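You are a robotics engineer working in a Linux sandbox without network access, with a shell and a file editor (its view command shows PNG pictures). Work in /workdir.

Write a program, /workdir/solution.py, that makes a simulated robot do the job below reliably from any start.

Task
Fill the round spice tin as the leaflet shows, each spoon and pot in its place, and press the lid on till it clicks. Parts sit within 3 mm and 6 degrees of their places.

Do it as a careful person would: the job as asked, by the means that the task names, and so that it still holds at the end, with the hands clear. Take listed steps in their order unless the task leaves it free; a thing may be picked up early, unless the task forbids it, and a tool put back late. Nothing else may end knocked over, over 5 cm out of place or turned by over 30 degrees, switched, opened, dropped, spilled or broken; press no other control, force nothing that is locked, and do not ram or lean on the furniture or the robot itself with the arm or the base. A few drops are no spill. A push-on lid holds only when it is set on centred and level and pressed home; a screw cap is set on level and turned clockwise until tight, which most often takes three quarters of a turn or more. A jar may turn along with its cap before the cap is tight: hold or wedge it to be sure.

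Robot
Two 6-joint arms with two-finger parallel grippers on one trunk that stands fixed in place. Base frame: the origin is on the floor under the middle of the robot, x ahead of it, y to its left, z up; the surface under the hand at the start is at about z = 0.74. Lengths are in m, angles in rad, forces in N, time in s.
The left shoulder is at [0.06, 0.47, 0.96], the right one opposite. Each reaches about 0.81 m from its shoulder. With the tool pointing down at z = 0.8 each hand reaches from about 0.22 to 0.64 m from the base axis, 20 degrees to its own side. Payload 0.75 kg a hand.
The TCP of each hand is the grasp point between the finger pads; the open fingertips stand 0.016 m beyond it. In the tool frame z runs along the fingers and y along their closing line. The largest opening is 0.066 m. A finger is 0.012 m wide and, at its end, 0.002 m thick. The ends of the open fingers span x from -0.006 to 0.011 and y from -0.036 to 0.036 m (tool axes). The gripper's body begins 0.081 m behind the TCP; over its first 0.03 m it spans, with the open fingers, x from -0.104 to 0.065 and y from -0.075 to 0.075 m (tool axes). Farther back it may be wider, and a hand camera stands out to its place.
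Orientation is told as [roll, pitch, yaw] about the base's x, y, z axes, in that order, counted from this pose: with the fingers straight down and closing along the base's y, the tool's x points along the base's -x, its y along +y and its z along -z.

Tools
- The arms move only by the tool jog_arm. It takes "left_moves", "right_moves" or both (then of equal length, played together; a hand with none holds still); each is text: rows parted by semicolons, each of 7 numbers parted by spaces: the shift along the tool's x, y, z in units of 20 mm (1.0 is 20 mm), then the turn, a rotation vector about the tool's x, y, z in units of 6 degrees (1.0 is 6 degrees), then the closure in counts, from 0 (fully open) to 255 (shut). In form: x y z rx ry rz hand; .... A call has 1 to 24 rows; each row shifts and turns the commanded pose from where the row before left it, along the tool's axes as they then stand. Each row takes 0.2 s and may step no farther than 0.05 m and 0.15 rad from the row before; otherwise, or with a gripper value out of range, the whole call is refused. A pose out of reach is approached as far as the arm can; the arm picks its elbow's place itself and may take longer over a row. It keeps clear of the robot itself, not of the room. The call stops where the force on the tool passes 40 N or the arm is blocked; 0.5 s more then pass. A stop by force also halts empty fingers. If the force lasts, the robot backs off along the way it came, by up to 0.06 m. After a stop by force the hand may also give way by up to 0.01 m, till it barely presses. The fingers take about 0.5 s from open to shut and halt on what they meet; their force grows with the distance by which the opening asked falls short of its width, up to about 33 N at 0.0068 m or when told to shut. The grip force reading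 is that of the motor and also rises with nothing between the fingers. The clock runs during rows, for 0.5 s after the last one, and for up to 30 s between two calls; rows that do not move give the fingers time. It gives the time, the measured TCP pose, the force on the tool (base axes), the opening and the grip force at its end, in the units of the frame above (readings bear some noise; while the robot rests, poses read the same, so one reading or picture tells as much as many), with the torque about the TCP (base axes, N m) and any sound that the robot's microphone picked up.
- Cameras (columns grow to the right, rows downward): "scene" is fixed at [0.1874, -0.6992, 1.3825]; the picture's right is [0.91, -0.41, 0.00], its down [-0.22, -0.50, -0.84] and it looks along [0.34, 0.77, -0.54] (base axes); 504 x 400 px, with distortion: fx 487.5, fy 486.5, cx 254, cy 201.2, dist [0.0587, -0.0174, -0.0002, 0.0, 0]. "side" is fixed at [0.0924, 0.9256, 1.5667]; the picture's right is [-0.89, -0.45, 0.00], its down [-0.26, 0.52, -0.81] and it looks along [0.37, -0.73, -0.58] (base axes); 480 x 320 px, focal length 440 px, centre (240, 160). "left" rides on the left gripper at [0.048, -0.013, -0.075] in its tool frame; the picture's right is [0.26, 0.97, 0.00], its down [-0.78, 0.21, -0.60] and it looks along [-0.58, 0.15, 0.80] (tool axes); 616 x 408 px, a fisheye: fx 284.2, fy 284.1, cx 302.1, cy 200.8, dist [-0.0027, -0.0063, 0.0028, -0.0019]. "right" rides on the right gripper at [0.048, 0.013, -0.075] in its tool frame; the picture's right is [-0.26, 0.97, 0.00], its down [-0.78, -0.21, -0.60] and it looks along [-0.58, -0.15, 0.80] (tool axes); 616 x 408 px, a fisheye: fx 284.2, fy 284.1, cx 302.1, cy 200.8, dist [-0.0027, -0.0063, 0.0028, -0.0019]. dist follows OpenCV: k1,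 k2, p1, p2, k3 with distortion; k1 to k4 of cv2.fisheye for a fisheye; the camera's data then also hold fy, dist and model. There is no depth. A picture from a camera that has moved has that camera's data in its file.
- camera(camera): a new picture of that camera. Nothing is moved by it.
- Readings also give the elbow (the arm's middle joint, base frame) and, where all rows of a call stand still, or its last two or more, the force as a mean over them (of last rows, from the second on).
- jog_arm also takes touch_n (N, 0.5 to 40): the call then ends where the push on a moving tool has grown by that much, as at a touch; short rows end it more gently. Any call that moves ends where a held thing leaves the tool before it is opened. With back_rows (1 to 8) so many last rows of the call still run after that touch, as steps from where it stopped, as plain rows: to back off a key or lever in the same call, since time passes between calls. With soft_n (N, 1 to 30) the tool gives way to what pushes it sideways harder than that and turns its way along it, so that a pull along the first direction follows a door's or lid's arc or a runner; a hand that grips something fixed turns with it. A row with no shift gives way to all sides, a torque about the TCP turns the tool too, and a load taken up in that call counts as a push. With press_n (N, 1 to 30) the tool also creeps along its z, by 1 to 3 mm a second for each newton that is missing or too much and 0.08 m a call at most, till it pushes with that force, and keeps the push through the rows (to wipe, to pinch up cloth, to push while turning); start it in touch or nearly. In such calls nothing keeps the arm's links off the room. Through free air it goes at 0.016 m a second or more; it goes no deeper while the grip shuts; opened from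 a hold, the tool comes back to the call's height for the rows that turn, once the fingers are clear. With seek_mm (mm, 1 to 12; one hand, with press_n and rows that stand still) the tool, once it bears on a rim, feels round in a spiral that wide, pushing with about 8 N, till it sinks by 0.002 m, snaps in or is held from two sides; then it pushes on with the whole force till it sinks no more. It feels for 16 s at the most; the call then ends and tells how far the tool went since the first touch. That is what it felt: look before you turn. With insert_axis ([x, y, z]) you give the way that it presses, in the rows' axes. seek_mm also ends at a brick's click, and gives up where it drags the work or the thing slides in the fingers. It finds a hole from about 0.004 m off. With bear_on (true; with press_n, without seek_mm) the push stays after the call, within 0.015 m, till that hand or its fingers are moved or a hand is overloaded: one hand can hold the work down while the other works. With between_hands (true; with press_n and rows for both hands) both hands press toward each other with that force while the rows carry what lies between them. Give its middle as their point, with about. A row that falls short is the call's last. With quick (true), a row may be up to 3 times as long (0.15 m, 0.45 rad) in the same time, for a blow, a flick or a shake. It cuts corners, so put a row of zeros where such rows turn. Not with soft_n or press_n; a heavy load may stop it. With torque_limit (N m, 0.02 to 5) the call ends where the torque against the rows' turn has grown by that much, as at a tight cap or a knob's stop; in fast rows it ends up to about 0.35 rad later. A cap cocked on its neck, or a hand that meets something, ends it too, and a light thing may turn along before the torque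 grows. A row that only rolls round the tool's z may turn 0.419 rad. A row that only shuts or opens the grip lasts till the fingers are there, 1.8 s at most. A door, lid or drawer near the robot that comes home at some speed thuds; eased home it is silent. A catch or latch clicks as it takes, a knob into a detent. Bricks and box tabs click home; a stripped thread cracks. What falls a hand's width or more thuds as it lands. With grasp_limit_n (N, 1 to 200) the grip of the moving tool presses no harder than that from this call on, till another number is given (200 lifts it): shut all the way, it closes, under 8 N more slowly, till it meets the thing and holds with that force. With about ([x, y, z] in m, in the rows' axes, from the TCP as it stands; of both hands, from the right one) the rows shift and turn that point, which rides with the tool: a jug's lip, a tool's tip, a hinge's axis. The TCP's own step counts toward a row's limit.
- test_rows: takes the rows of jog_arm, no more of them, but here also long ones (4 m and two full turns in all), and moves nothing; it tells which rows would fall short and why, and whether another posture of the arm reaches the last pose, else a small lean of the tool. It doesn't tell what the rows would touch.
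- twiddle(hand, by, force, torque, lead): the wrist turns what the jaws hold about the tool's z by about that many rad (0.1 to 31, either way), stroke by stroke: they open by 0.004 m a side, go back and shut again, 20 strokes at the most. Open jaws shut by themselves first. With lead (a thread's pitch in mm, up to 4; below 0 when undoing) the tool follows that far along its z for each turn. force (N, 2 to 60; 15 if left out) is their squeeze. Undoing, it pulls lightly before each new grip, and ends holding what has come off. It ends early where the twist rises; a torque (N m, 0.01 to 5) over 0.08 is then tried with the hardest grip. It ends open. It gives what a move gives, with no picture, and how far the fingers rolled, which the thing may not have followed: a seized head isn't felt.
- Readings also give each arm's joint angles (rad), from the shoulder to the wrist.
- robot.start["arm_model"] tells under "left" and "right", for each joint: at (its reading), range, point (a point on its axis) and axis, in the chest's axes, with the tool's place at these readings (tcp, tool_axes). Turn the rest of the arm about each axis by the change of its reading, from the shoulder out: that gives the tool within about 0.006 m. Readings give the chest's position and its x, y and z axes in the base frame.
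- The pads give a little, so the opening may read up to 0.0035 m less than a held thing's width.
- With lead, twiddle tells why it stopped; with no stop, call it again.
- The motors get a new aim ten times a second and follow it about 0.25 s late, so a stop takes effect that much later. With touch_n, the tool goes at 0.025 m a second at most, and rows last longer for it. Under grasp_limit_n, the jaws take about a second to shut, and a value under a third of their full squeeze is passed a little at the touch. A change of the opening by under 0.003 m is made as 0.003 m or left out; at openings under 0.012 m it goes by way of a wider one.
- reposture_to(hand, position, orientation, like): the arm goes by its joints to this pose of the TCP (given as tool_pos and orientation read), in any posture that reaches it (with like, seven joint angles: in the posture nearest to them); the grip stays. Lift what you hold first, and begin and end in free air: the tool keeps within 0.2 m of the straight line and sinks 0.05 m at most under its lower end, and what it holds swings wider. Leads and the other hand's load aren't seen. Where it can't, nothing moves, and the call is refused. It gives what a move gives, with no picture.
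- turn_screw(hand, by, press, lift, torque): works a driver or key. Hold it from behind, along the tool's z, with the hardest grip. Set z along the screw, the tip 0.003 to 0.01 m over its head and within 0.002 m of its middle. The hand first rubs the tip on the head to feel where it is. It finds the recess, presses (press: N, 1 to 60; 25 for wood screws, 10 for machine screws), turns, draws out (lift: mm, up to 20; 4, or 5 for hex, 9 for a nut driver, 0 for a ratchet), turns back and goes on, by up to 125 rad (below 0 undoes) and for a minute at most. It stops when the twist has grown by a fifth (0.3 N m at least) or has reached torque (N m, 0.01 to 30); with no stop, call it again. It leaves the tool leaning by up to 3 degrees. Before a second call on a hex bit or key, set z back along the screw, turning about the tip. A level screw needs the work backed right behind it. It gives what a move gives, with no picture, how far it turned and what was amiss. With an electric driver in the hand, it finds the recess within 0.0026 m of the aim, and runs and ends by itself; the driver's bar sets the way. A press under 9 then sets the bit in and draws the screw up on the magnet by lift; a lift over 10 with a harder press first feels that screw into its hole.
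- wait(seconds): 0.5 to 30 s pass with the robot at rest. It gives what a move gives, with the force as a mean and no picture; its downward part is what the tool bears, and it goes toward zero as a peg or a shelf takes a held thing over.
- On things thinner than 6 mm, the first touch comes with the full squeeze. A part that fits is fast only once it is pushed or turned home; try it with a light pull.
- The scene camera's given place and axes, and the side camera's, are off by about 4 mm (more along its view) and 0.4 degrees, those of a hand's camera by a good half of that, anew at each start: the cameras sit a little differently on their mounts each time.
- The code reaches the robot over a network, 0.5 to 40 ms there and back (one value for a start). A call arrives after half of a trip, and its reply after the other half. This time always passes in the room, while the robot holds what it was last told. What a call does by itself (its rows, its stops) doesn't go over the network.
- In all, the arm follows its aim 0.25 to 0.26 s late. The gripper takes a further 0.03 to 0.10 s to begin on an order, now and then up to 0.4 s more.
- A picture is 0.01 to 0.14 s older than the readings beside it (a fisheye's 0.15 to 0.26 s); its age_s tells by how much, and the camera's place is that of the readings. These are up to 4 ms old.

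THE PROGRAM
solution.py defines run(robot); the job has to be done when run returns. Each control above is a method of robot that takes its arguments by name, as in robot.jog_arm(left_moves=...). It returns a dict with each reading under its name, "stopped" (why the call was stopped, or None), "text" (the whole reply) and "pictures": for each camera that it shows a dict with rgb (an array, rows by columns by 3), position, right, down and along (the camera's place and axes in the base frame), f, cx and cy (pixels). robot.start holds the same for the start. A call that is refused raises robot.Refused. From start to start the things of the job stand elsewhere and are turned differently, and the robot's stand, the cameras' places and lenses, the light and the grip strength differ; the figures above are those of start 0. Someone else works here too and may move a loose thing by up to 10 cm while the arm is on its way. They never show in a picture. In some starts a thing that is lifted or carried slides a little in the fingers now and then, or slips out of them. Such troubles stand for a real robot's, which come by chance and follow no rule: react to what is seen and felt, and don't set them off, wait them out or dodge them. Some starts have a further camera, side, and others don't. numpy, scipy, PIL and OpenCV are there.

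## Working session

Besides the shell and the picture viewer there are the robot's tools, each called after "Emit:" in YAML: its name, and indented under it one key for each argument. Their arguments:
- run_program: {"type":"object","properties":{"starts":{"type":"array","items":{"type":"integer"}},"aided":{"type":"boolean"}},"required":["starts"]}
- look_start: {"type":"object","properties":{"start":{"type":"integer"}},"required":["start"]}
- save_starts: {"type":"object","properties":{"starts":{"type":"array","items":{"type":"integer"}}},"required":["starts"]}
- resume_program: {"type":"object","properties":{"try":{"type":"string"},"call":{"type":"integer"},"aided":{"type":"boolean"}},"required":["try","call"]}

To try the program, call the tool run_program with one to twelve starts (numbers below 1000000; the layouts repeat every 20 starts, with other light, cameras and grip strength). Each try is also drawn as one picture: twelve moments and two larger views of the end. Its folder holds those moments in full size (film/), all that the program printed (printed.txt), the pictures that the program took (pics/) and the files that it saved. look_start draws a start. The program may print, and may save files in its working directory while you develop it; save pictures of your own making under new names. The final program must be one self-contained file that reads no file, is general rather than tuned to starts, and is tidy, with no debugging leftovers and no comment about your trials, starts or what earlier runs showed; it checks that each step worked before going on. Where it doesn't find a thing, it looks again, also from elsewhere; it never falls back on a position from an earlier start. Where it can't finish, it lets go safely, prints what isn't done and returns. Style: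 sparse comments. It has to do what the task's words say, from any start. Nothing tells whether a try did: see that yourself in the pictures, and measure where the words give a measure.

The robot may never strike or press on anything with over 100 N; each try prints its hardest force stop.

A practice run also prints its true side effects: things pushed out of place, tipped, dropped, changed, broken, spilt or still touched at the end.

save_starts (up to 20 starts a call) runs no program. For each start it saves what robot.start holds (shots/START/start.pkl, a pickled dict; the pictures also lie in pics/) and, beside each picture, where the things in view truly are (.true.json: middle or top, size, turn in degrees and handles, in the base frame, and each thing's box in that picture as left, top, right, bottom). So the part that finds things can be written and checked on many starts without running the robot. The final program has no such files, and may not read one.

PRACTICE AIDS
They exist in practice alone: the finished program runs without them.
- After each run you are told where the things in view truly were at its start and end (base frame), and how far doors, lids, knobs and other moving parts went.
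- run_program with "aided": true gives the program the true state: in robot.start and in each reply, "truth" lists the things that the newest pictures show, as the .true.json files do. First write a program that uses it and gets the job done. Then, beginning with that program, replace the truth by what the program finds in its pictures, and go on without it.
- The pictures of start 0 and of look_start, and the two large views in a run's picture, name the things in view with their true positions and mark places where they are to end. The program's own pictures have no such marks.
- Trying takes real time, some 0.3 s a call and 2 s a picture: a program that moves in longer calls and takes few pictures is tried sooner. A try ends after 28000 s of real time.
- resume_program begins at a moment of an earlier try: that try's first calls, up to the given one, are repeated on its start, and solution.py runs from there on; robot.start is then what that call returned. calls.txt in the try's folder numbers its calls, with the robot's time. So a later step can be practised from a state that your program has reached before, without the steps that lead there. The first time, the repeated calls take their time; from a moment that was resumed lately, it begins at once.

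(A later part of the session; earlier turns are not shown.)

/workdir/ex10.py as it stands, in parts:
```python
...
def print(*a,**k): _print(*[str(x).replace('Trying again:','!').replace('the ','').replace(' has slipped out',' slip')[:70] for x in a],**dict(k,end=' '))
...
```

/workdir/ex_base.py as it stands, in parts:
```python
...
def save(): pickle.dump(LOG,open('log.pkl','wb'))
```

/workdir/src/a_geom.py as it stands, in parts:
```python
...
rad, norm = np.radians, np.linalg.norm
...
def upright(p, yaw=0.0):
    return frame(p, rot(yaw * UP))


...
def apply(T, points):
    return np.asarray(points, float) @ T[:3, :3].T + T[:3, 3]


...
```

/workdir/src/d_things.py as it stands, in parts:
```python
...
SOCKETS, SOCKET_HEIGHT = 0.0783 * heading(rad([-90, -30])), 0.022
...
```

View /workdir/v/ends045.png

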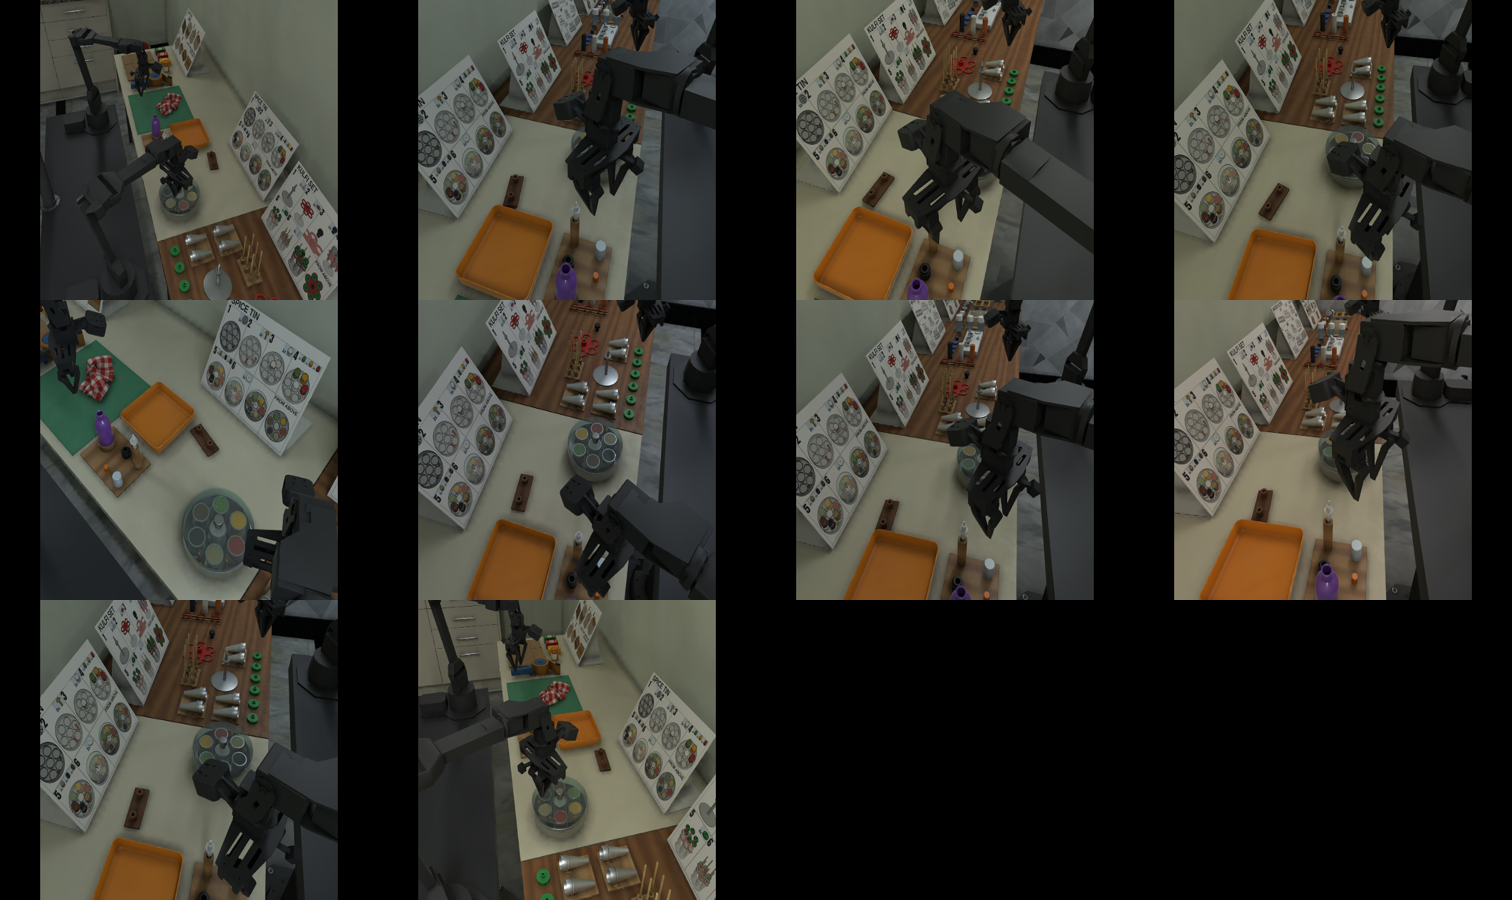

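View /workdir/runs/045_start117/film.png

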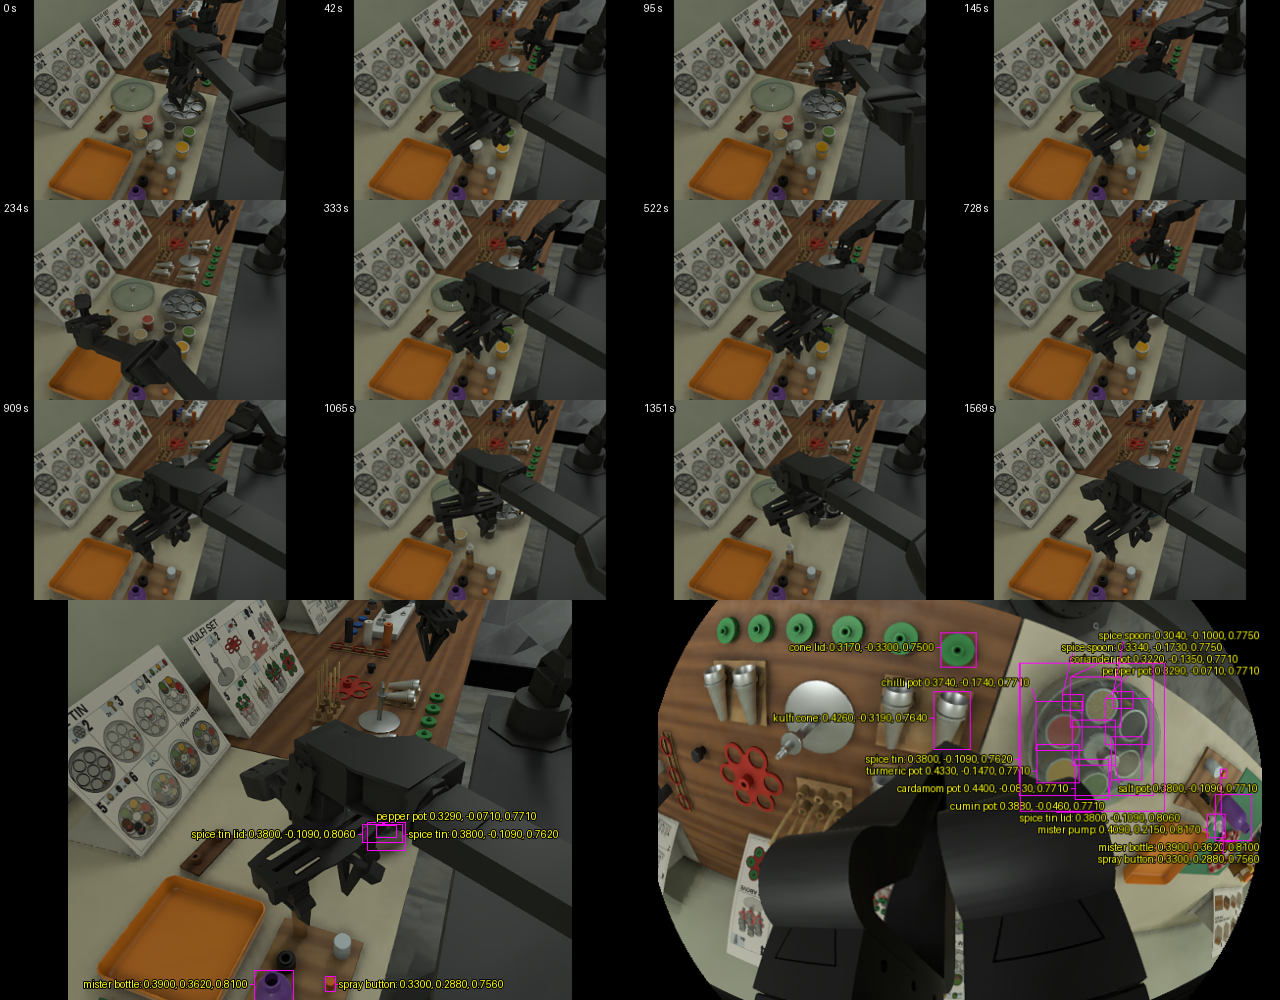

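Emit:
run_program:
  starts: [125,126,127,128,129,130,131,132,133,134]
  aided: false

```text
start 125: the program ran to its end; ended at 1285 s after 757 calls; force stops 0; side effects: none; picture: runs/046_start125/film.png
truly, at the start (base frame, m): spice tin middle [0.391, -0.125, 0.762], turned -93.0 degrees; salt pot middle [0.403, 0.143, 0.767], turned 106.0 degrees; chilli pot middle [0.524, 0.029, 0.767], turned 75.0 degrees; turmeric pot middle [0.313, 0.139, 0.767], turned 79.0 degrees; cardamom pot middle [0.319, 0.028, 0.767], turned 117.0 degrees; cumin pot middle [0.555, 0.141, 0.767], turned 95.0 degrees; pepper pot middle [0.406, 0.059, 0.767], turned 74.0 degrees; coriander pot middle [0.48, 0.141, 0.767], turned 77.0 degrees; spice spoon middle [0.685, 0.141, 0.779], turned -95.0 degrees; spice spoon middle [0.68, 0.071, 0.779], turned -95.0 degrees; spice tin lid middle [0.649, -0.136, 0.772], turned 91.0 degrees; mister pump middle [0.409, 0.215, 0.817], turned -90.0 degrees; mister cap middle [0.33, 0.225, 0.765], turned 90.0 degrees; spray button middle [0.33, 0.288, 0.756], turned -90.0 degrees; mister collar middle [0.41, 0.28, 0.76], turned 90.0 degrees; mister board middle [0.375, 0.3, 0.786], turned -90.0 degrees
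truly, at the end (base frame, m): spice tin middle [0.393, -0.125, 0.762], turned -93.0 degrees; salt pot middle [0.394, -0.126, 0.771], turned -43.0 degrees; chilli pot middle [0.391, -0.19, 0.771], turned -133.0 degrees; turmeric pot middle [0.447, -0.16, 0.771], turned -85.0 degrees; cardamom pot middle [0.451, -0.096, 0.771], turned -6.0 degrees; cumin pot middle [0.397, -0.061, 0.771], turned -28.0 degrees; pepper pot middle [0.339, -0.091, 0.771], turned 59.0 degrees; coriander pot middle [0.336, -0.154, 0.771], turned 83.0 degrees; spice spoon middle [0.352, -0.191, 0.775], turned -93.0 degrees; spice spoon middle [0.317, -0.121, 0.775], turned -94.0 degrees; spice tin lid middle [0.393, -0.125, 0.806], turned 44.0 degrees; mister pump middle [0.409, 0.215, 0.817], turned -90.0 degrees; mister bottle middle [0.39, 0.362, 0.81], turned -90.0 degrees; kulfi cone middle [0.426, -0.319, 0.764], turned -90.0 degrees; cone lid middle [0.317, -0.33, 0.75], turned 90.0 degrees; spray button middle [0.33, 0.288, 0.756], turned -90.0 degrees
Trying again: the salt pot is not where it was
The tin is filled and its lid has clicked home.

start 126: the program ran to its end; ended at 1298 s after 785 calls; force stops 0; side effects: none; picture: runs/046_start126/film.png
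truly, at the start (base frame, m): spice tin middle [0.404, -0.112, 0.762], turned -98.0 degrees; salt pot middle [0.41, 0.126, 0.767], turned 97.0 degrees; chilli pot middle [0.486, 0.053, 0.767], turned 102.0 degrees; turmeric pot middle [0.331, 0.135, 0.767], turned 98.0 degrees; cardamom pot middle [0.318, 0.048, 0.767], turned 107.0 degrees; cumin pot middle [0.561, 0.116, 0.767], turned 84.0 degrees; pepper pot middle [0.404, 0.045, 0.767], turned 94.0 degrees; coriander pot middle [0.484, 0.142, 0.767], turned 88.0 degrees; spice spoon middle [0.677, 0.136, 0.779], turned -106.0 degrees; spice spoon middle [0.658, 0.068, 0.779], turned -106.0 degrees; spice tin lid middle [0.641, -0.12, 0.772], turned 88.0 degrees; mister pump middle [0.409, 0.215, 0.817], turned -90.0 degrees; mister cap middle [0.33, 0.225, 0.765], turned 90.0 degrees; kulfi cone middle [0.426, -0.319, 0.764], turned -90.0 degrees; spray button middle [0.33, 0.288, 0.756], turned -90.0 degrees; mister collar middle [0.41, 0.28, 0.76], turned 90.0 degrees
truly, at the end (base frame, m): spice tin middle [0.407, -0.114, 0.762], turned -96.0 degrees; salt pot middle [0.408, -0.113, 0.771], turned -26.0 degrees; chilli pot middle [0.4, -0.178, 0.771], turned -32.0 degrees; turmeric pot middle [0.459, -0.152, 0.771], turned -58.0 degrees; cardamom pot middle [0.465, -0.088, 0.771], turned -10.0 degrees; cumin pot middle [0.413, -0.05, 0.771], turned -32.0 degrees; pepper pot middle [0.354, -0.075, 0.771], turned 57.0 degrees; coriander pot middle [0.348, -0.14, 0.771], turned -122.0 degrees; spice spoon middle [0.361, -0.177, 0.775], turned -96.0 degrees; spice spoon middle [0.329, -0.105, 0.775], turned -97.0 degrees; spice tin lid middle [0.407, -0.114, 0.806], turned 42.0 degrees; mister pump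 middle [0.409, 0.215, 0.817], turned -90.0 degrees; mister bottle middle [0.39, 0.362, 0.81], turned -90.0 degrees; spray button middle [0.33, 0.288, 0.756], turned -90.0 degrees; cone lid middle [0.317, -0.33, 0.75], turned 90.0 degrees; kulfi cone middle [0.426, -0.319, 0.764], turned -90.0 degrees
The tin is filled and its lid has clicked home.

start 127: the program ran to its end; ended at 1079 s after 642 calls; force stops 0; side effects: none; picture: runs/046_start127/film.png
truly, at the start (base frame, m): spice tin middle [0.403, -0.106, 0.762], turned -94.0 degrees; salt pot middle [0.396, 0.147, 0.767], turned 85.0 degrees; chilli pot middle [0.51, 0.045, 0.767], turned 100.0 degrees; turmeric pot middle [0.303, 0.118, 0.767], turned 88.0 degrees; cardamom pot middle [0.316, 0.044, 0.767], turned 92.0 degrees; cumin pot middle [0.558, 0.146, 0.767], turned 99.0 degrees; pepper pot middle [0.408, 0.053, 0.767], turned 85.0 degrees; coriander pot middle [0.479, 0.123, 0.767], turned 97.0 degrees; spice spoon middle [0.653, 0.136, 0.779], turned -78.0 degrees; spice spoon middle [0.668, 0.068, 0.779], turned -78.0 degrees; spice tin lid middle [0.642, -0.107, 0.772], turned 90.0 degrees; kulfi cone middle [0.426, -0.319, 0.764], turned -90.0 degrees; cone lid middle [0.317, -0.33, 0.75], turned 90.0 degrees; cone rest middle [0.425, -0.355, 0.746], turned -90.0 degrees; kulfi cone middle [0.568, -0.319, 0.764], turned -90.0 degrees; kulfi cone middle [0.426, -0.391, 0.764], turned -90.0 degrees
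truly, at the end (base frame, m): spice tin middle [0.411, -0.104, 0.762], turned -93.0 degrees; salt pot middle [0.412, -0.103, 0.771], turned -61.0 degrees; chilli pot middle [0.408, -0.168, 0.771], turned 179.0 degrees; turmeric pot middle [0.466, -0.139, 0.771], turned -74.0 degrees; cardamom pot middle [0.469, -0.075, 0.771], turned -30.0 degrees; cumin pot middle [0.415, -0.04, 0.771], turned -35.0 degrees; pepper pot middle [0.357, -0.068, 0.771], turned 61.0 degrees; coriander pot middle [0.354, -0.132, 0.771], turned -90.0 degrees; spice spoon middle [0.369, -0.169, 0.775], turned -93.0 degrees; spice spoon middle [0.334, -0.099, 0.775], turned -93.0 degrees; spice tin lid middle [0.411, -0.104, 0.806], turned 47.0 degrees; mister pump middle [0.409, 0.215, 0.817], turned -90.0 degrees; mister bottle middle [0.39, 0.362, 0.81], turned -90.0 degrees; spray button middle [0.33, 0.288, 0.756], turned -90.0 degrees; mister cap middle [0.33, 0.225, 0.765], turned 90.0 degrees; kulfi cone middle [0.426, -0.319, 0.764], turned -90.0 degrees
The tin is filled and its lid has clicked home.

start 128: the program ran to its end; ended at 1015 s after 608 calls; force stops 0; side effects: none; picture: runs/046_start128/film.png
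truly, at the start (base frame, m): spice tin middle [0.394, -0.115, 0.762], turned -90.0 degrees; salt pot middle [0.403, 0.112, 0.767], turned 86.0 degrees; chilli pot middle [0.534, 0.046, 0.767], turned 121.0 degrees; turmeric pot middle [0.325, 0.12, 0.767], turned 80.0 degrees; cardamom pot middle [0.307, 0.039, 0.767], turned 79.0 degrees; cumin pot middle [0.558, 0.138, 0.767], turned 83.0 degrees; pepper pot middle [0.434, 0.041, 0.767], turned 89.0 degrees; coriander pot middle [0.483, 0.122, 0.767], turned 92.0 degrees; spice spoon middle [0.646, 0.127, 0.779], turned -65.0 degrees; spice spoon middle [0.675, 0.064, 0.779], turned -65.0 degrees; spice tin lid middle [0.628, -0.133, 0.772], turned 93.0 degrees; mister pump middle [0.409, 0.215, 0.817], turned -90.0 degrees; mister cap middle [0.33, 0.225, 0.765], turned 90.0 degrees; mister collar middle [0.41, 0.28, 0.76], turned 90.0 degrees; mister bottle middle [0.39, 0.362, 0.81], turned -90.0 degrees; spray button middle [0.33, 0.288, 0.756], turned -90.0 degrees
truly, at the end (base frame, m): spice tin middle [0.392, -0.116, 0.762], turned -91.0 degrees; salt pot middle [0.391, -0.116, 0.771], turned -53.0 degrees; chilli pot middle [0.39, -0.18, 0.771], turned -93.0 degrees; turmeric pot middle [0.447, -0.15, 0.771], turned -81.0 degrees; cardamom pot middle [0.448, -0.085, 0.771], turned -42.0 degrees; cumin pot middle [0.392, -0.051, 0.771], turned -38.0 degrees; pepper pot middle [0.336, -0.083, 0.771], turned 67.0 degrees; coriander pot middle [0.335, -0.148, 0.771], turned -81.0 degrees; spice spoon middle [0.352, -0.183, 0.775], turned -91.0 degrees; spice spoon middle [0.314, -0.115, 0.775], turned -91.0 degrees; spice tin lid middle [0.392, -0.116, 0.806], turned 42.0 degrees; mister pump middle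 [0.409, 0.215, 0.817], turned -90.0 degrees; mister bottle middle [0.39, 0.362, 0.81], turned -90.0 degrees; spray button middle [0.33, 0.288, 0.756], turned -90.0 degrees; cone lid middle [0.317, -0.33, 0.75], turned 90.0 degrees; kulfi cone middle [0.426, -0.319, 0.764], turned -90.0 degrees
The tin is filled and its lid has clicked home.

start 129: the program ran to its end; ended at 1048 s after 636 calls; force stops 0; side effects: none; picture: runs/046_start129/film.png
truly, at the start (base frame, m): spice tin middle [0.418, -0.108, 0.762], turned -86.0 degrees; salt pot middle [0.406, 0.134, 0.767], turned 90.0 degrees; chilli pot middle [0.478, 0.048, 0.767], turned 90.0 degrees; turmeric pot middle [0.336, 0.124, 0.767], turned 86.0 degrees; cardamom pot middle [0.332, 0.049, 0.767], turned 92.0 degrees; cumin pot middle [0.56, 0.103, 0.767], turned 61.0 degrees; pepper pot middle [0.405, 0.046, 0.767], turned 82.0 degrees; coriander pot middle [0.477, 0.136, 0.767], turned 99.0 degrees; spice spoon middle [0.677, 0.126, 0.779], turned -75.0 degrees; spice spoon middle [0.695, 0.058, 0.779], turned -75.0 degrees; spice tin lid middle [0.648, -0.113, 0.772], turned 91.0 degrees; mister pump middle [0.409, 0.215, 0.817], turned -90.0 degrees; mister cap middle [0.33, 0.225, 0.765], turned 90.0 degrees; spray button middle [0.33, 0.288, 0.756], turned -90.0 degrees; mister collar middle [0.41, 0.28, 0.76], turned 90.0 degrees; mister board middle [0.375, 0.3, 0.786], turned -90.0 degrees
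truly, at the end (base frame, m): spice tin middle [0.42, -0.109, 0.762], turned -86.0 degrees; salt pot middle [0.42, -0.108, 0.771], turned -25.0 degrees; chilli pot middle [0.426, -0.173, 0.771], turned 15.0 degrees; turmeric pot middle [0.479, -0.136, 0.771], turned -67.0 degrees; cardamom pot middle [0.473, -0.072, 0.771], turned -12.0 degrees; cumin pot middle [0.414, -0.045, 0.771], turned -44.0 degrees; pepper pot middle [0.361, -0.08, 0.771], turned 75.0 degrees; coriander pot middle [0.367, -0.145, 0.771], turned 112.0 degrees; spice spoon middle [0.387, -0.179, 0.775], turned -86.0 degrees; spice spoon middle [0.343, -0.114, 0.775], turned -85.0 degrees; spice tin lid middle [0.42, -0.109, 0.806], turned 46.0 degrees; mister pump middle [0.409, 0.215, 0.817], turned -90.0 degrees; mister bottle middle [0.39, 0.362, 0.81], turned -90.0 degrees; kulfi cone middle [0.426, -0.319, 0.764], turned -90.0 degrees; spray button middle [0.33, 0.288, 0.756], turned -90.0 degrees; cone lid middle [0.317, -0.33, 0.75], turned 90.0 degrees
The tin is filled and its lid has clicked home.

start 130: the program ran to its end; ended at 1310 s after 769 calls; force stops 0; side effects: none; picture: runs/046_start130/film.png
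truly, at the start (base frame, m): spice tin middle [0.402, -0.118, 0.762], turned -81.0 degrees; salt pot middle [0.411, 0.128, 0.767], turned 94.0 degrees; chilli pot middle [0.488, 0.045, 0.767], turned 78.0 degrees; turmeric pot middle [0.298, 0.111, 0.767], turned 95.0 degrees; cardamom pot middle [0.337, 0.036, 0.767], turned 91.0 degrees; cumin pot middle [0.558, 0.128, 0.767], turned 95.0 degrees; pepper pot middle [0.409, 0.051, 0.767], turned 97.0 degrees; coriander pot middle [0.48, 0.151, 0.767], turned 88.0 degrees; spice spoon middle [0.66, 0.126, 0.779], turned -92.0 degrees; spice spoon middle [0.659, 0.056, 0.779], turned -92.0 degrees; spice tin lid middle [0.637, -0.131, 0.772], turned 89.0 degrees; mister pump middle [0.409, 0.215, 0.817], turned -90.0 degrees; mister cap middle [0.33, 0.225, 0.765], turned 90.0 degrees; spray button middle [0.33, 0.288, 0.756], turned -90.0 degrees; mister collar middle [0.41, 0.28, 0.76], turned 90.0 degrees; mister bottle middle [0.39, 0.362, 0.81], turned -90.0 degrees
truly, at the end (base frame, m): spice tin middle [0.402, -0.125, 0.762], turned -80.0 degrees; salt pot middle [0.402, -0.125, 0.771], turned -37.0 degrees; chilli pot middle [0.413, -0.189, 0.771], turned -65.0 degrees; turmeric pot middle [0.463, -0.148, 0.771], turned -66.0 degrees; cardamom pot middle [0.451, -0.084, 0.771], turned 74.0 degrees; cumin pot middle [0.39, -0.061, 0.771], turned -17.0 degrees; pepper pot middle [0.342, -0.103, 0.771], turned 156.0 degrees; coriander pot middle [0.353, -0.167, 0.771], turned 73.0 degrees; spice spoon middle [0.375, -0.199, 0.775], turned -80.0 degrees; spice spoon middle [0.325, -0.139, 0.775], turned -80.0 degrees; spice tin lid middle [0.402, -0.125, 0.806], turned 39.0 degrees; mister pump middle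 [0.409, 0.215, 0.817], turned -90.0 degrees; mister bottle middle [0.39, 0.362, 0.81], turned -90.0 degrees; spray button middle [0.33, 0.288, 0.756], turned -90.0 degrees; cone lid middle [0.317, -0.33, 0.75], turned 90.0 degrees; kulfi cone middle [0.426, -0.319, 0.764], turned -90.0 degrees
The tin is filled and its lid has clicked home.

start 131: the program ran to its end; ended at 1017 s after 618 calls; force stops 0; side effects: none; picture: runs/046_start131/film.png
truly, at the start (base frame, m): spice tin middle [0.388, -0.11, 0.762], turned -97.0 degrees; salt pot middle [0.394, 0.148, 0.767], turned 84.0 degrees; chilli pot middle [0.483, 0.05, 0.767], turned 88.0 degrees; turmeric pot middle [0.313, 0.122, 0.767], turned 99.0 degrees; cardamom pot middle [0.325, 0.043, 0.767], turned 90.0 degrees; cumin pot middle [0.555, 0.137, 0.767], turned 84.0 degrees; pepper pot middle [0.41, 0.065, 0.767], turned 78.0 degrees; coriander pot middle [0.485, 0.141, 0.767], turned 91.0 degrees; spice spoon middle [0.64, 0.142, 0.779], turned -88.0 degrees; spice spoon middle [0.642, 0.072, 0.779], turned -88.0 degrees; spice tin lid middle [0.642, -0.104, 0.772], turned 95.0 degrees; mister pump middle [0.409, 0.215, 0.817], turned -90.0 degrees; mister cap middle [0.33, 0.225, 0.765], turned 90.0 degrees; spray button middle [0.33, 0.288, 0.756], turned -90.0 degrees; mister collar middle [0.41, 0.28, 0.76], turned 90.0 degrees; mister bottle middle [0.39, 0.362, 0.81], turned -90.0 degrees
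truly, at the end (base frame, m): spice tin middle [0.388, -0.109, 0.762], turned -97.0 degrees; salt pot middle [0.388, -0.108, 0.771], turned -55.0 degrees; chilli pot middle [0.381, -0.173, 0.771], turned -12.0 degrees; turmeric pot middle [0.44, -0.148, 0.771], turned -57.0 degrees; cardamom pot middle [0.447, -0.084, 0.771], turned -25.0 degrees; cumin pot middle [0.395, -0.045, 0.771], turned -43.0 degrees; pepper pot middle [0.336, -0.07, 0.771], turned 50.0 degrees; coriander pot middle [0.328, -0.135, 0.771], turned -99.0 degrees; spice spoon middle [0.341, -0.171, 0.775], turned -98.0 degrees; spice spoon middle [0.31, -0.099, 0.775], turned -95.0 degrees; spice tin lid middle [0.388, -0.109, 0.806], turned 28.0 degrees; mister pump middle [0.409, 0.215, 0.817], turned -90.0 degrees; mister bottle middle [0.39, 0.362, 0.81], turned -90.0 degrees; kulfi cone middle [0.426, -0.319, 0.764], turned -90.0 degrees; spray button middle [0.33, 0.288, 0.756], turned -90.0 degrees; cone lid middle [0.317, -0.33, 0.75], turned 90.0 degrees
The tin is filled and its lid has clicked home.

start 132: the program ran to its end; ended at 1197 s after 736 calls; force stops 0; side effects: none; picture: runs/046_start132/film.png
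truly, at the start (base frame, m): spice tin middle [0.388, -0.125, 0.762], turned -82.0 degrees; salt pot middle [0.409, 0.123, 0.767], turned 96.0 degrees; chilli pot middle [0.482, 0.031, 0.767], turned 89.0 degrees; turmeric pot middle [0.337, 0.118, 0.767], turned 94.0 degrees; cardamom pot middle [0.324, 0.032, 0.767], turned 82.0 degrees; cumin pot middle [0.563, 0.147, 0.767], turned 85.0 degrees; pepper pot middle [0.399, 0.035, 0.767], turned 90.0 degrees; coriander pot middle [0.486, 0.143, 0.767], turned 88.0 degrees; spice spoon middle [0.658, 0.123, 0.779], turned -82.0 degrees; spice spoon middle [0.668, 0.054, 0.779], turned -82.0 degrees; spice tin lid middle [0.645, -0.109, 0.772], turned 83.0 degrees; mister pump middle [0.409, 0.215, 0.817], turned -90.0 degrees; kulfi cone middle [0.426, -0.319, 0.764], turned -90.0 degrees; cone lid middle [0.317, -0.33, 0.75], turned 90.0 degrees; cone rest middle [0.425, -0.355, 0.746], turned -90.0 degrees; kulfi cone middle [0.426, -0.391, 0.764], turned -90.0 degrees
truly, at the end (base frame, m): spice tin middle [0.39, -0.127, 0.762], turned -82.0 degrees; salt pot middle [0.391, -0.126, 0.771], turned -19.0 degrees; chilli pot middle [0.399, -0.191, 0.771], turned 16.0 degrees; turmeric pot middle [0.45, -0.151, 0.771], turned -44.0 degrees; cardamom pot middle [0.44, -0.087, 0.771], turned -30.0 degrees; cumin pot middle [0.382, -0.063, 0.771], turned -29.0 degrees; pepper pot middle [0.33, -0.102, 0.771], turned 136.0 degrees; coriander pot middle [0.339, -0.166, 0.771], turned 120.0 degrees; spice spoon middle [0.361, -0.199, 0.775], turned -84.0 degrees; spice spoon middle [0.313, -0.137, 0.775], turned -83.0 degrees; spice tin lid middle [0.39, -0.127, 0.806], turned 10.0 degrees; mister pump middle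 [0.409, 0.215, 0.817], turned -90.0 degrees; mister bottle middle [0.39, 0.362, 0.81], turned -90.0 degrees; kulfi cone middle [0.426, -0.319, 0.764], turned -90.0 degrees; spray button middle [0.33, 0.288, 0.756], turned -90.0 degrees; cone lid middle [0.317, -0.33, 0.75], turned 90.0 degrees
Trying again: the coriander pot's place is out of reach
The tin is filled and its lid has clicked home.

start 133: the program ran to its end; ended at 1144 s after 681 calls; force stops 0; side effects: none; picture: runs/046_start133/film.png
truly, at the start (base frame, m): spice tin middle [0.398, -0.106, 0.762], turned -87.0 degrees; salt pot middle [0.398, 0.112, 0.767], turned 100.0 degrees; chilli pot middle [0.482, 0.049, 0.767], turned 81.0 degrees; turmeric pot middle [0.321, 0.133, 0.767], turned 85.0 degrees; cardamom pot middle [0.315, 0.056, 0.767], turned 82.0 degrees; cumin pot middle [0.558, 0.101, 0.767], turned 80.0 degrees; pepper pot middle [0.405, 0.043, 0.767], turned 90.0 degrees; coriander pot middle [0.477, 0.153, 0.767], turned 88.0 degrees; spice spoon middle [0.635, 0.12, 0.779], turned -77.0 degrees; spice spoon middle [0.651, 0.052, 0.779], turned -77.0 degrees; spice tin lid middle [0.639, -0.115, 0.772], turned 97.0 degrees; mister pump middle [0.409, 0.215, 0.817], turned -90.0 degrees; mister cap middle [0.33, 0.225, 0.765], turned 90.0 degrees; kulfi cone middle [0.426, -0.319, 0.764], turned -90.0 degrees; cone lid middle [0.317, -0.33, 0.75], turned 90.0 degrees; spray button middle [0.33, 0.288, 0.756], turned -90.0 degrees
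truly, at the end (base frame, m): spice tin middle [0.403, -0.1, 0.762], turned -89.0 degrees; salt pot middle [0.403, -0.1, 0.771], turned -39.0 degrees; chilli pot middle [0.404, -0.164, 0.771], turned 3.0 degrees; turmeric pot middle [0.459, -0.131, 0.771], turned -62.0 degrees; cardamom pot middle [0.458, -0.067, 0.771], turned -47.0 degrees; cumin pot middle [0.401, -0.035, 0.771], turned -20.0 degrees; pepper pot middle [0.346, -0.068, 0.771], turned 122.0 degrees; coriander pot middle [0.347, -0.134, 0.771], turned -93.0 degrees; spice spoon middle [0.366, -0.167, 0.775], turned -88.0 degrees; spice spoon middle [0.325, -0.102, 0.775], turned -89.0 degrees; spice tin lid middle [0.403, -0.1, 0.806], turned 46.0 degrees; mister pump middle [0.409, 0.215, 0.817], turned -90.0 degrees; mister bottle middle [0.39, 0.362, 0.81], turned -90.0 degrees; kulfi cone middle [0.426, -0.319, 0.764], turned -90.0 degrees; spray button middle [0.33, 0.288, 0.756], turned -90.0 degrees; cone lid middle [0.317, -0.33, 0.75], turned 90.0 degrees
Trying again: the coriander pot is not where it was
The tin is filled and its lid has clicked home.

start 134: the program ran to its end; ended at 1049 s after 634 calls; force stops 0; side effects: none; picture: runs/046_start134/film.png
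truly, at the start (base frame, m): spice tin middle [0.386, -0.137, 0.762], turned -92.0 degrees; salt pot middle [0.405, 0.143, 0.767], turned 70.0 degrees; chilli pot middle [0.497, 0.055, 0.767], turned 92.0 degrees; turmeric pot middle [0.303, 0.116, 0.767], turned 113.0 degrees; cardamom pot middle [0.31, 0.039, 0.767], turned 90.0 degrees; cumin pot middle [0.562, 0.139, 0.767], turned 101.0 degrees; pepper pot middle [0.397, 0.034, 0.767], turned 67.0 degrees; coriander pot middle [0.485, 0.125, 0.767], turned 90.0 degrees; spice spoon middle [0.644, 0.148, 0.779], turned -79.0 degrees; spice spoon middle [0.657, 0.079, 0.779], turned -79.0 degrees; spice tin lid middle [0.642, -0.106, 0.772], turned 87.0 degrees; mister pump middle [0.409, 0.215, 0.817], turned -90.0 degrees; kulfi cone middle [0.426, -0.319, 0.764], turned -90.0 degrees; cone lid middle [0.317, -0.33, 0.75], turned 90.0 degrees; mister cap middle [0.33, 0.225, 0.765], turned 90.0 degrees; cone rest middle [0.425, -0.355, 0.746], turned -90.0 degrees
truly, at the end (base frame, m): spice tin middle [0.385, -0.138, 0.762], turned -91.0 degrees; salt pot middle [0.384, -0.138, 0.771], turned -63.0 degrees; chilli pot middle [0.384, -0.203, 0.771], turned 8.0 degrees; turmeric pot middle [0.441, -0.171, 0.771], turned -40.0 degrees; cardamom pot middle [0.441, -0.107, 0.771], turned -44.0 degrees; cumin pot middle [0.386, -0.074, 0.771], turned -21.0 degrees; pepper pot middle [0.329, -0.104, 0.771], turned 106.0 degrees; coriander pot middle [0.328, -0.17, 0.771], turned -121.0 degrees; spice spoon middle [0.345, -0.205, 0.775], turned -90.0 degrees; spice spoon middle [0.307, -0.137, 0.775], turned -91.0 degrees; spice tin lid middle [0.385, -0.138, 0.806], turned 17.0 degrees; mister pump middle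 [0.409, 0.215, 0.817], turned -90.0 degrees; mister bottle middle [0.39, 0.362, 0.81], turned -90.0 degrees; kulfi cone middle [0.426, -0.319, 0.764], turned -90.0 degrees; cone lid middle [0.317, -0.33, 0.75], turned 90.0 degrees; spray button middle [0.33, 0.288, 0.756], turned -90.0 degrees
The tin is filled and its lid has clicked home.
```

```bash
cd /workdir && cmp solution.py sol_045.py && echo same && wc -l solution.py && cat chk045.py && ls | head -100
```

```text
same
1985 solution.py
import numpy as np, solution as S
from PIL import Image
import glob
# tin x y yaw | salt chilli turmeric cardamom cumin pepper coriander | spoon x y yaw, spoon x y yaw | lid x y
D={115:"404 -106 -89 404 -106 406 -170 461 -137 459 -73 402 -41 348 -75 349 -140 367 -173 -87 327 -107 -90 404 -106",
116:"415 -117 -94 415 -117 410 -182 469 -153 472 -89 420 -53 361 -81 357 -146 372 -182 -95 338 -112 -94 415 -117",
117:"380 -109 -96 380 -109 374 -174 433 -147 440 -83 388 -46 329 -71 322 -135 334 -173 -97 304 -100 -97 380 -109",
118:"411 -117 -101 410 -117 398 -181 460 -159 473 -96 423 -53 363 -74 350 -137 360 -175 -103 334 -102 -102 411 -117",
119:"431 -120 -89 431 -120 433 -185 488 -151 486 -86 430 -56 374 -89 376 -153 394 -189 -89 354 -122 -90 431 -120",
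120:"427 -118 -85 427 -118 432 -182 486 -146 480 -81 421 -54 369 -90 375 -155 395 -189 -86 350 -124 -85 427 -118",
121:"386 -129 -85 386 -129 392 -194 445 -156 440 -92 380 -64 328 -102 334 -166 354 -200 -86 309 -135 -85 386 -129",
122:"396 -123 -92 396 -122 395 -187 451 -156 452 -92 397 -58 340 -89 339 -154 356 -189 -91 319 -121 -91 396 -123",
123:"416 -120 -79 416 -119 428 -183 476 -140 464 -78 404 -56 355 -99 368 -162 391 -193 -80 340 -134 -78 416 -120",
124:"418 -118 -99 418 -119 408 -181 468 -159 478 -95 428 -54 368 -77 358 -141 369 -179 -99 341 -107 -99 418 -118"}
for k,s in D.items():
    v=np.array(s.split(),float); T=S.upright(np.r_[v[:2]/1e3,0],S.rad(v[2]))
    pots=S.norm(S.apply(T,S.RINGS)[:,:2]*1e3-v[3:17].reshape(7,2),axis=1)
    sp=v[17:23].reshape(2,3); e=S.norm(S.apply(T,S.SOCKETS[::-1])[:,:2]*1e3-sp[:,:2],axis=1)
    print(k,'pots max %.1f mm'%pots.max(),'spoons',e.round(1),'mm',sp[:,2]-v[2],'deg; lid',S.norm(v[23:]-v[:2]))
ims=[Image.open(sorted(glob.glob('runs/045_start%d/film/*.png'%k))[-1]).convert('RGB').resize((378,300)) for k in D]
M=Image.new('RGB',(378*4,900))
for i,im in enumerate(ims): M.paste(im,(378*(i%4),300*(i//4)))
M.save('v/ends045.png')
D9.pkl
F26.pkl
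__pycache__
an10.py
an100.py
an101.py
an102.py
an103.py
an104.py
an105.py
an106.py
an107.py
an108.py
an11.py
an12.py
an13.py
an14.py
an2.py
an20.py
an21.py
an22.py
an23.py
an24.py
an25.py
an26.py
an27.py
an28.py
an29.py
an3.py
an30.py
an31.py
an32.py
an33.py
an34.py
an35.py
an36.py
an37.py
an38.py
an39.py
an4.py
an40.py
an41.py
an42.py
an43.py
an44.py
an45.py
an46.py
an47.py
an48.py
an49.py
an5.py
an50.py
an51.py
an52.py
an53.py
an54.py
an55.py
an56.py
an57.py
an58.py
an59.py
an6.py
an60.py
an61.py
an62.py
an63.py
an64.py
an65.py
an66.py
an67.py
an68.py
an69.py
an7.py
an70.py
an71.py
an72.py
an73.py
an74.py
an75.py
an76.py
an77.py
an78.py
an79.py
an8.py
an80.py
an81.py
an82.py
an83.py
an84.py
an85.py
an86.py
an87.py
an88.py
an89.py
an9.py
an90.py
an91.py
an92.py
an93.py
an94.py
```

```bash
cd /workdir && cat > chk046.py <<'EOF'
import numpy as np, solution as S
from PIL import Image
import glob
D={125:"393 -125 -93 394 -126 391 -190 447 -160 451 -96 397 -61 339 -91 336 -154 352 -191 -93 317 -121 -94 393 -125",
126:"407 -114 -96 408 -113 400 -178 459 -152 465 -88 413 -50 354 -75 348 -140 361 -177 -96 329 -105 -97 407 -114",
127:"411 -104 -93 412 -103 408 -168 466 -139 469 -75 415 -40 357 -68 354 -132 369 -169 -93 334 -99 -93 411 -104",
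128:"392 -116 -91 391 -116 390 -180 447 -150 448 -85 392 -51 336 -83 335 -148 352 -183 -91 314 -115 -91 392 -116",
129:"420 -109 -86 420 -108 426 -173 479 -136 473 -72 414 -45 361 -80 367 -145 387 -179 -86 343 -114 -85 420 -109",
130:"402 -125 -80 402 -125 413 -189 463 -148 451 -84 390 -61 342 -103 353 -167 375 -199 -80 325 -139 -80 402 -125",
131:"388 -109 -97 388 -108 381 -173 440 -148 447 -84 395 -45 336 -70 328 -135 341 -171 -98 310 -99 -95 388 -109",
132:"390 -127 -82 391 -126 399 -191 450 -151 440 -87 382 -63 330 -102 339 -166 361 -199 -84 313 -137 -83 390 -127",
133:"403 -100 -89 403 -100 404 -164 459 -131 458 -67 401 -35 346 -68 347 -134 366 -167 -88 325 -102 -89 403 -100",
134:"385 -138 -91 384 -138 384 -203 441 -171 441 -107 386 -74 329 -104 328 -170 345 -205 -90 307 -137 -91 385 -138"}
for k,s in D.items():
    v=np.array(s.split(),float); T=S.upright(np.r_[v[:2]/1e3,0],S.rad(v[2]))
    pots=S.norm(S.apply(T,S.RINGS)[:,:2]*1e3-v[3:17].reshape(7,2),axis=1)
    sp=v[17:23].reshape(2,3); e=S.norm(S.apply(T,S.SOCKETS[::-1])[:,:2]*1e3-sp[:,:2],axis=1)
    print(k,'pots max %.1f mm'%pots.max(),'spoons',e.round(1),'mm',sp[:,2]-v[2],'deg; lid',S.norm(v[23:]-v[:2]))
ims=[Image.open(sorted(glob.glob('runs/046_start%d/film/*.png'%k))[-1]).convert('RGB').resize((378,300)) for k in D]
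M=Image.new('RGB',(378*4,900))
for i,im in enumerate(ims): M.paste(im,(378*(i%4),300*(i//4)))
M.save('v/ends046.png')
EOF
python3 chk046.py; for d in runs/045_start* runs/046_start*; do echo "== $d"; cat $d/printed.txt | head -12; done
```

```text
125 pots max 1.5 mm spoons [1.7 2.2] mm [ 0. -1.] deg; lid 0.0
126 pots max 1.4 mm spoons [0.3 0.8] mm [ 0. -1.] deg; lid 0.0
127 pots max 1.4 mm spoons [0.9 1.5] mm [0. 0.] deg; lid 0.0
128 pots max 1.2 mm spoons [0.3 0.5] mm [0. 0.] deg; lid 0.0
129 pots max 1.6 mm spoons [1.4 1.2] mm [0. 1.] deg; lid 0.0
130 pots max 1.0 mm spoons [0.5 0.4] mm [0. 0.] deg; lid 0.0
131 pots max 1.0 mm spoons [0.5 0.5] mm [-1.  2.] deg; lid 0.0
132 pots max 1.4 mm spoons [0.7 1. ] mm [-2. -1.] deg; lid 0.0
133 pots max 1.0 mm spoons [1.8 0.7] mm [1. 0.] deg; lid 0.0
134 pots max 1.0 mm spoons [0.3 0.5] mm [1. 0.] deg; lid 0.0
== runs/045_start115
The tin is filled and its lid has clicked home.
== runs/045_start116
Trying again: the turmeric pot is not where it was
The tin is filled and its lid has clicked home.
== runs/045_start117
Trying again: the tin is not where it was
Trying again: the turmeric pot is not where it was
Trying again: the coriander pot is not where it was
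The tin is filled and its lid has clicked home.
== runs/045_start118
The tin is filled and its lid has clicked home.
== runs/045_start119
Trying again: the pepper pot is not where it was
Trying again: the left arm was stopped: stopped in row 14 (left hand): the held thing left the tool; the commanded pose is now the measured one
The tin is filled and its lid has clicked home.
== runs/045_start120
Trying again: the left arm was stopped: stopped in row 7 (left hand): the held thing left the tool; the commanded pose is now the measured one
The tin is filled and its lid has clicked home.
== runs/045_start121
Trying again: the turmeric pot is not where it was
The tin is filled and its lid has clicked home.
== runs/045_start122
The tin is filled and its lid has clicked home.
== runs/045_start123
Trying again: the tin is not where it was
Trying again: the chilli pot is not where it was
Trying again: the chilli pot is not where it was
The tin is filled and its lid has clicked home.
== runs/045_start124
The tin is filled and its lid has clicked home.
== runs/046_start125
Trying again: the salt pot is not where it was
The tin is filled and its lid has clicked home.
== runs/046_start126
The tin is filled and its lid has clicked home.
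== runs/046_start127
The tin is filled and its lid has clicked home.
== runs/046_start128
The tin is filled and its lid has clicked home.
== runs/046_start129
The tin is filled and its lid has clicked home.
== runs/046_start130
The tin is filled and its lid has clicked home.
== runs/046_start131
The tin is filled and its lid has clicked home.
== runs/046_start132
Trying again: the coriander pot's place is out of reach
The tin is filled and its lid has clicked home.
== runs/046_start133
Trying again: the coriander pot is not where it was
The tin is filled and its lid has clicked home.
== runs/046_start134
The tin is filled and its lid has clicked home.
```

View /workdir/v/ends046.png

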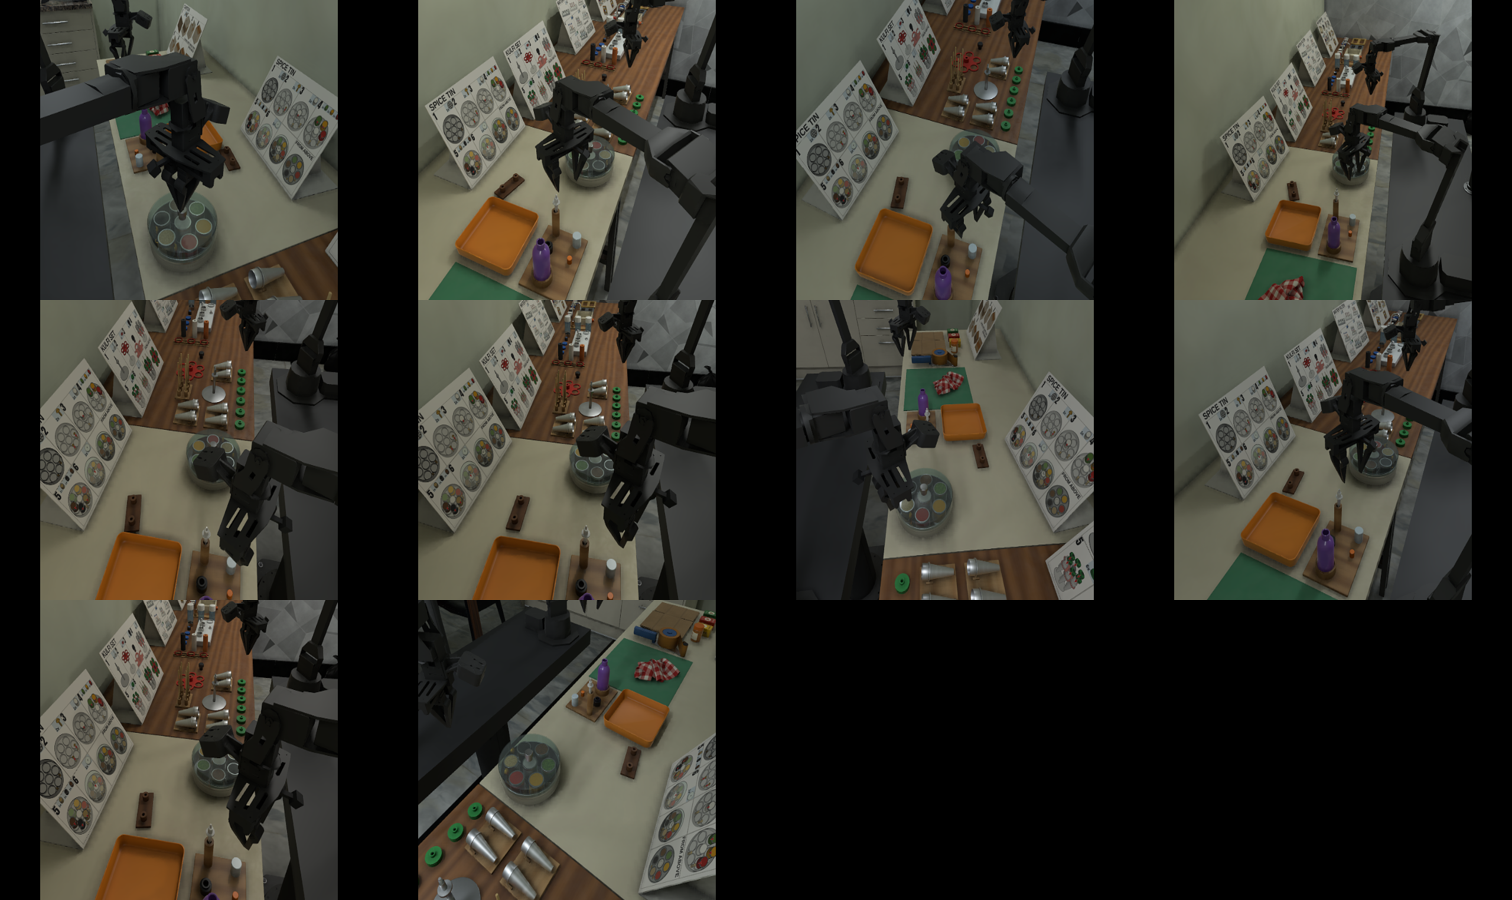

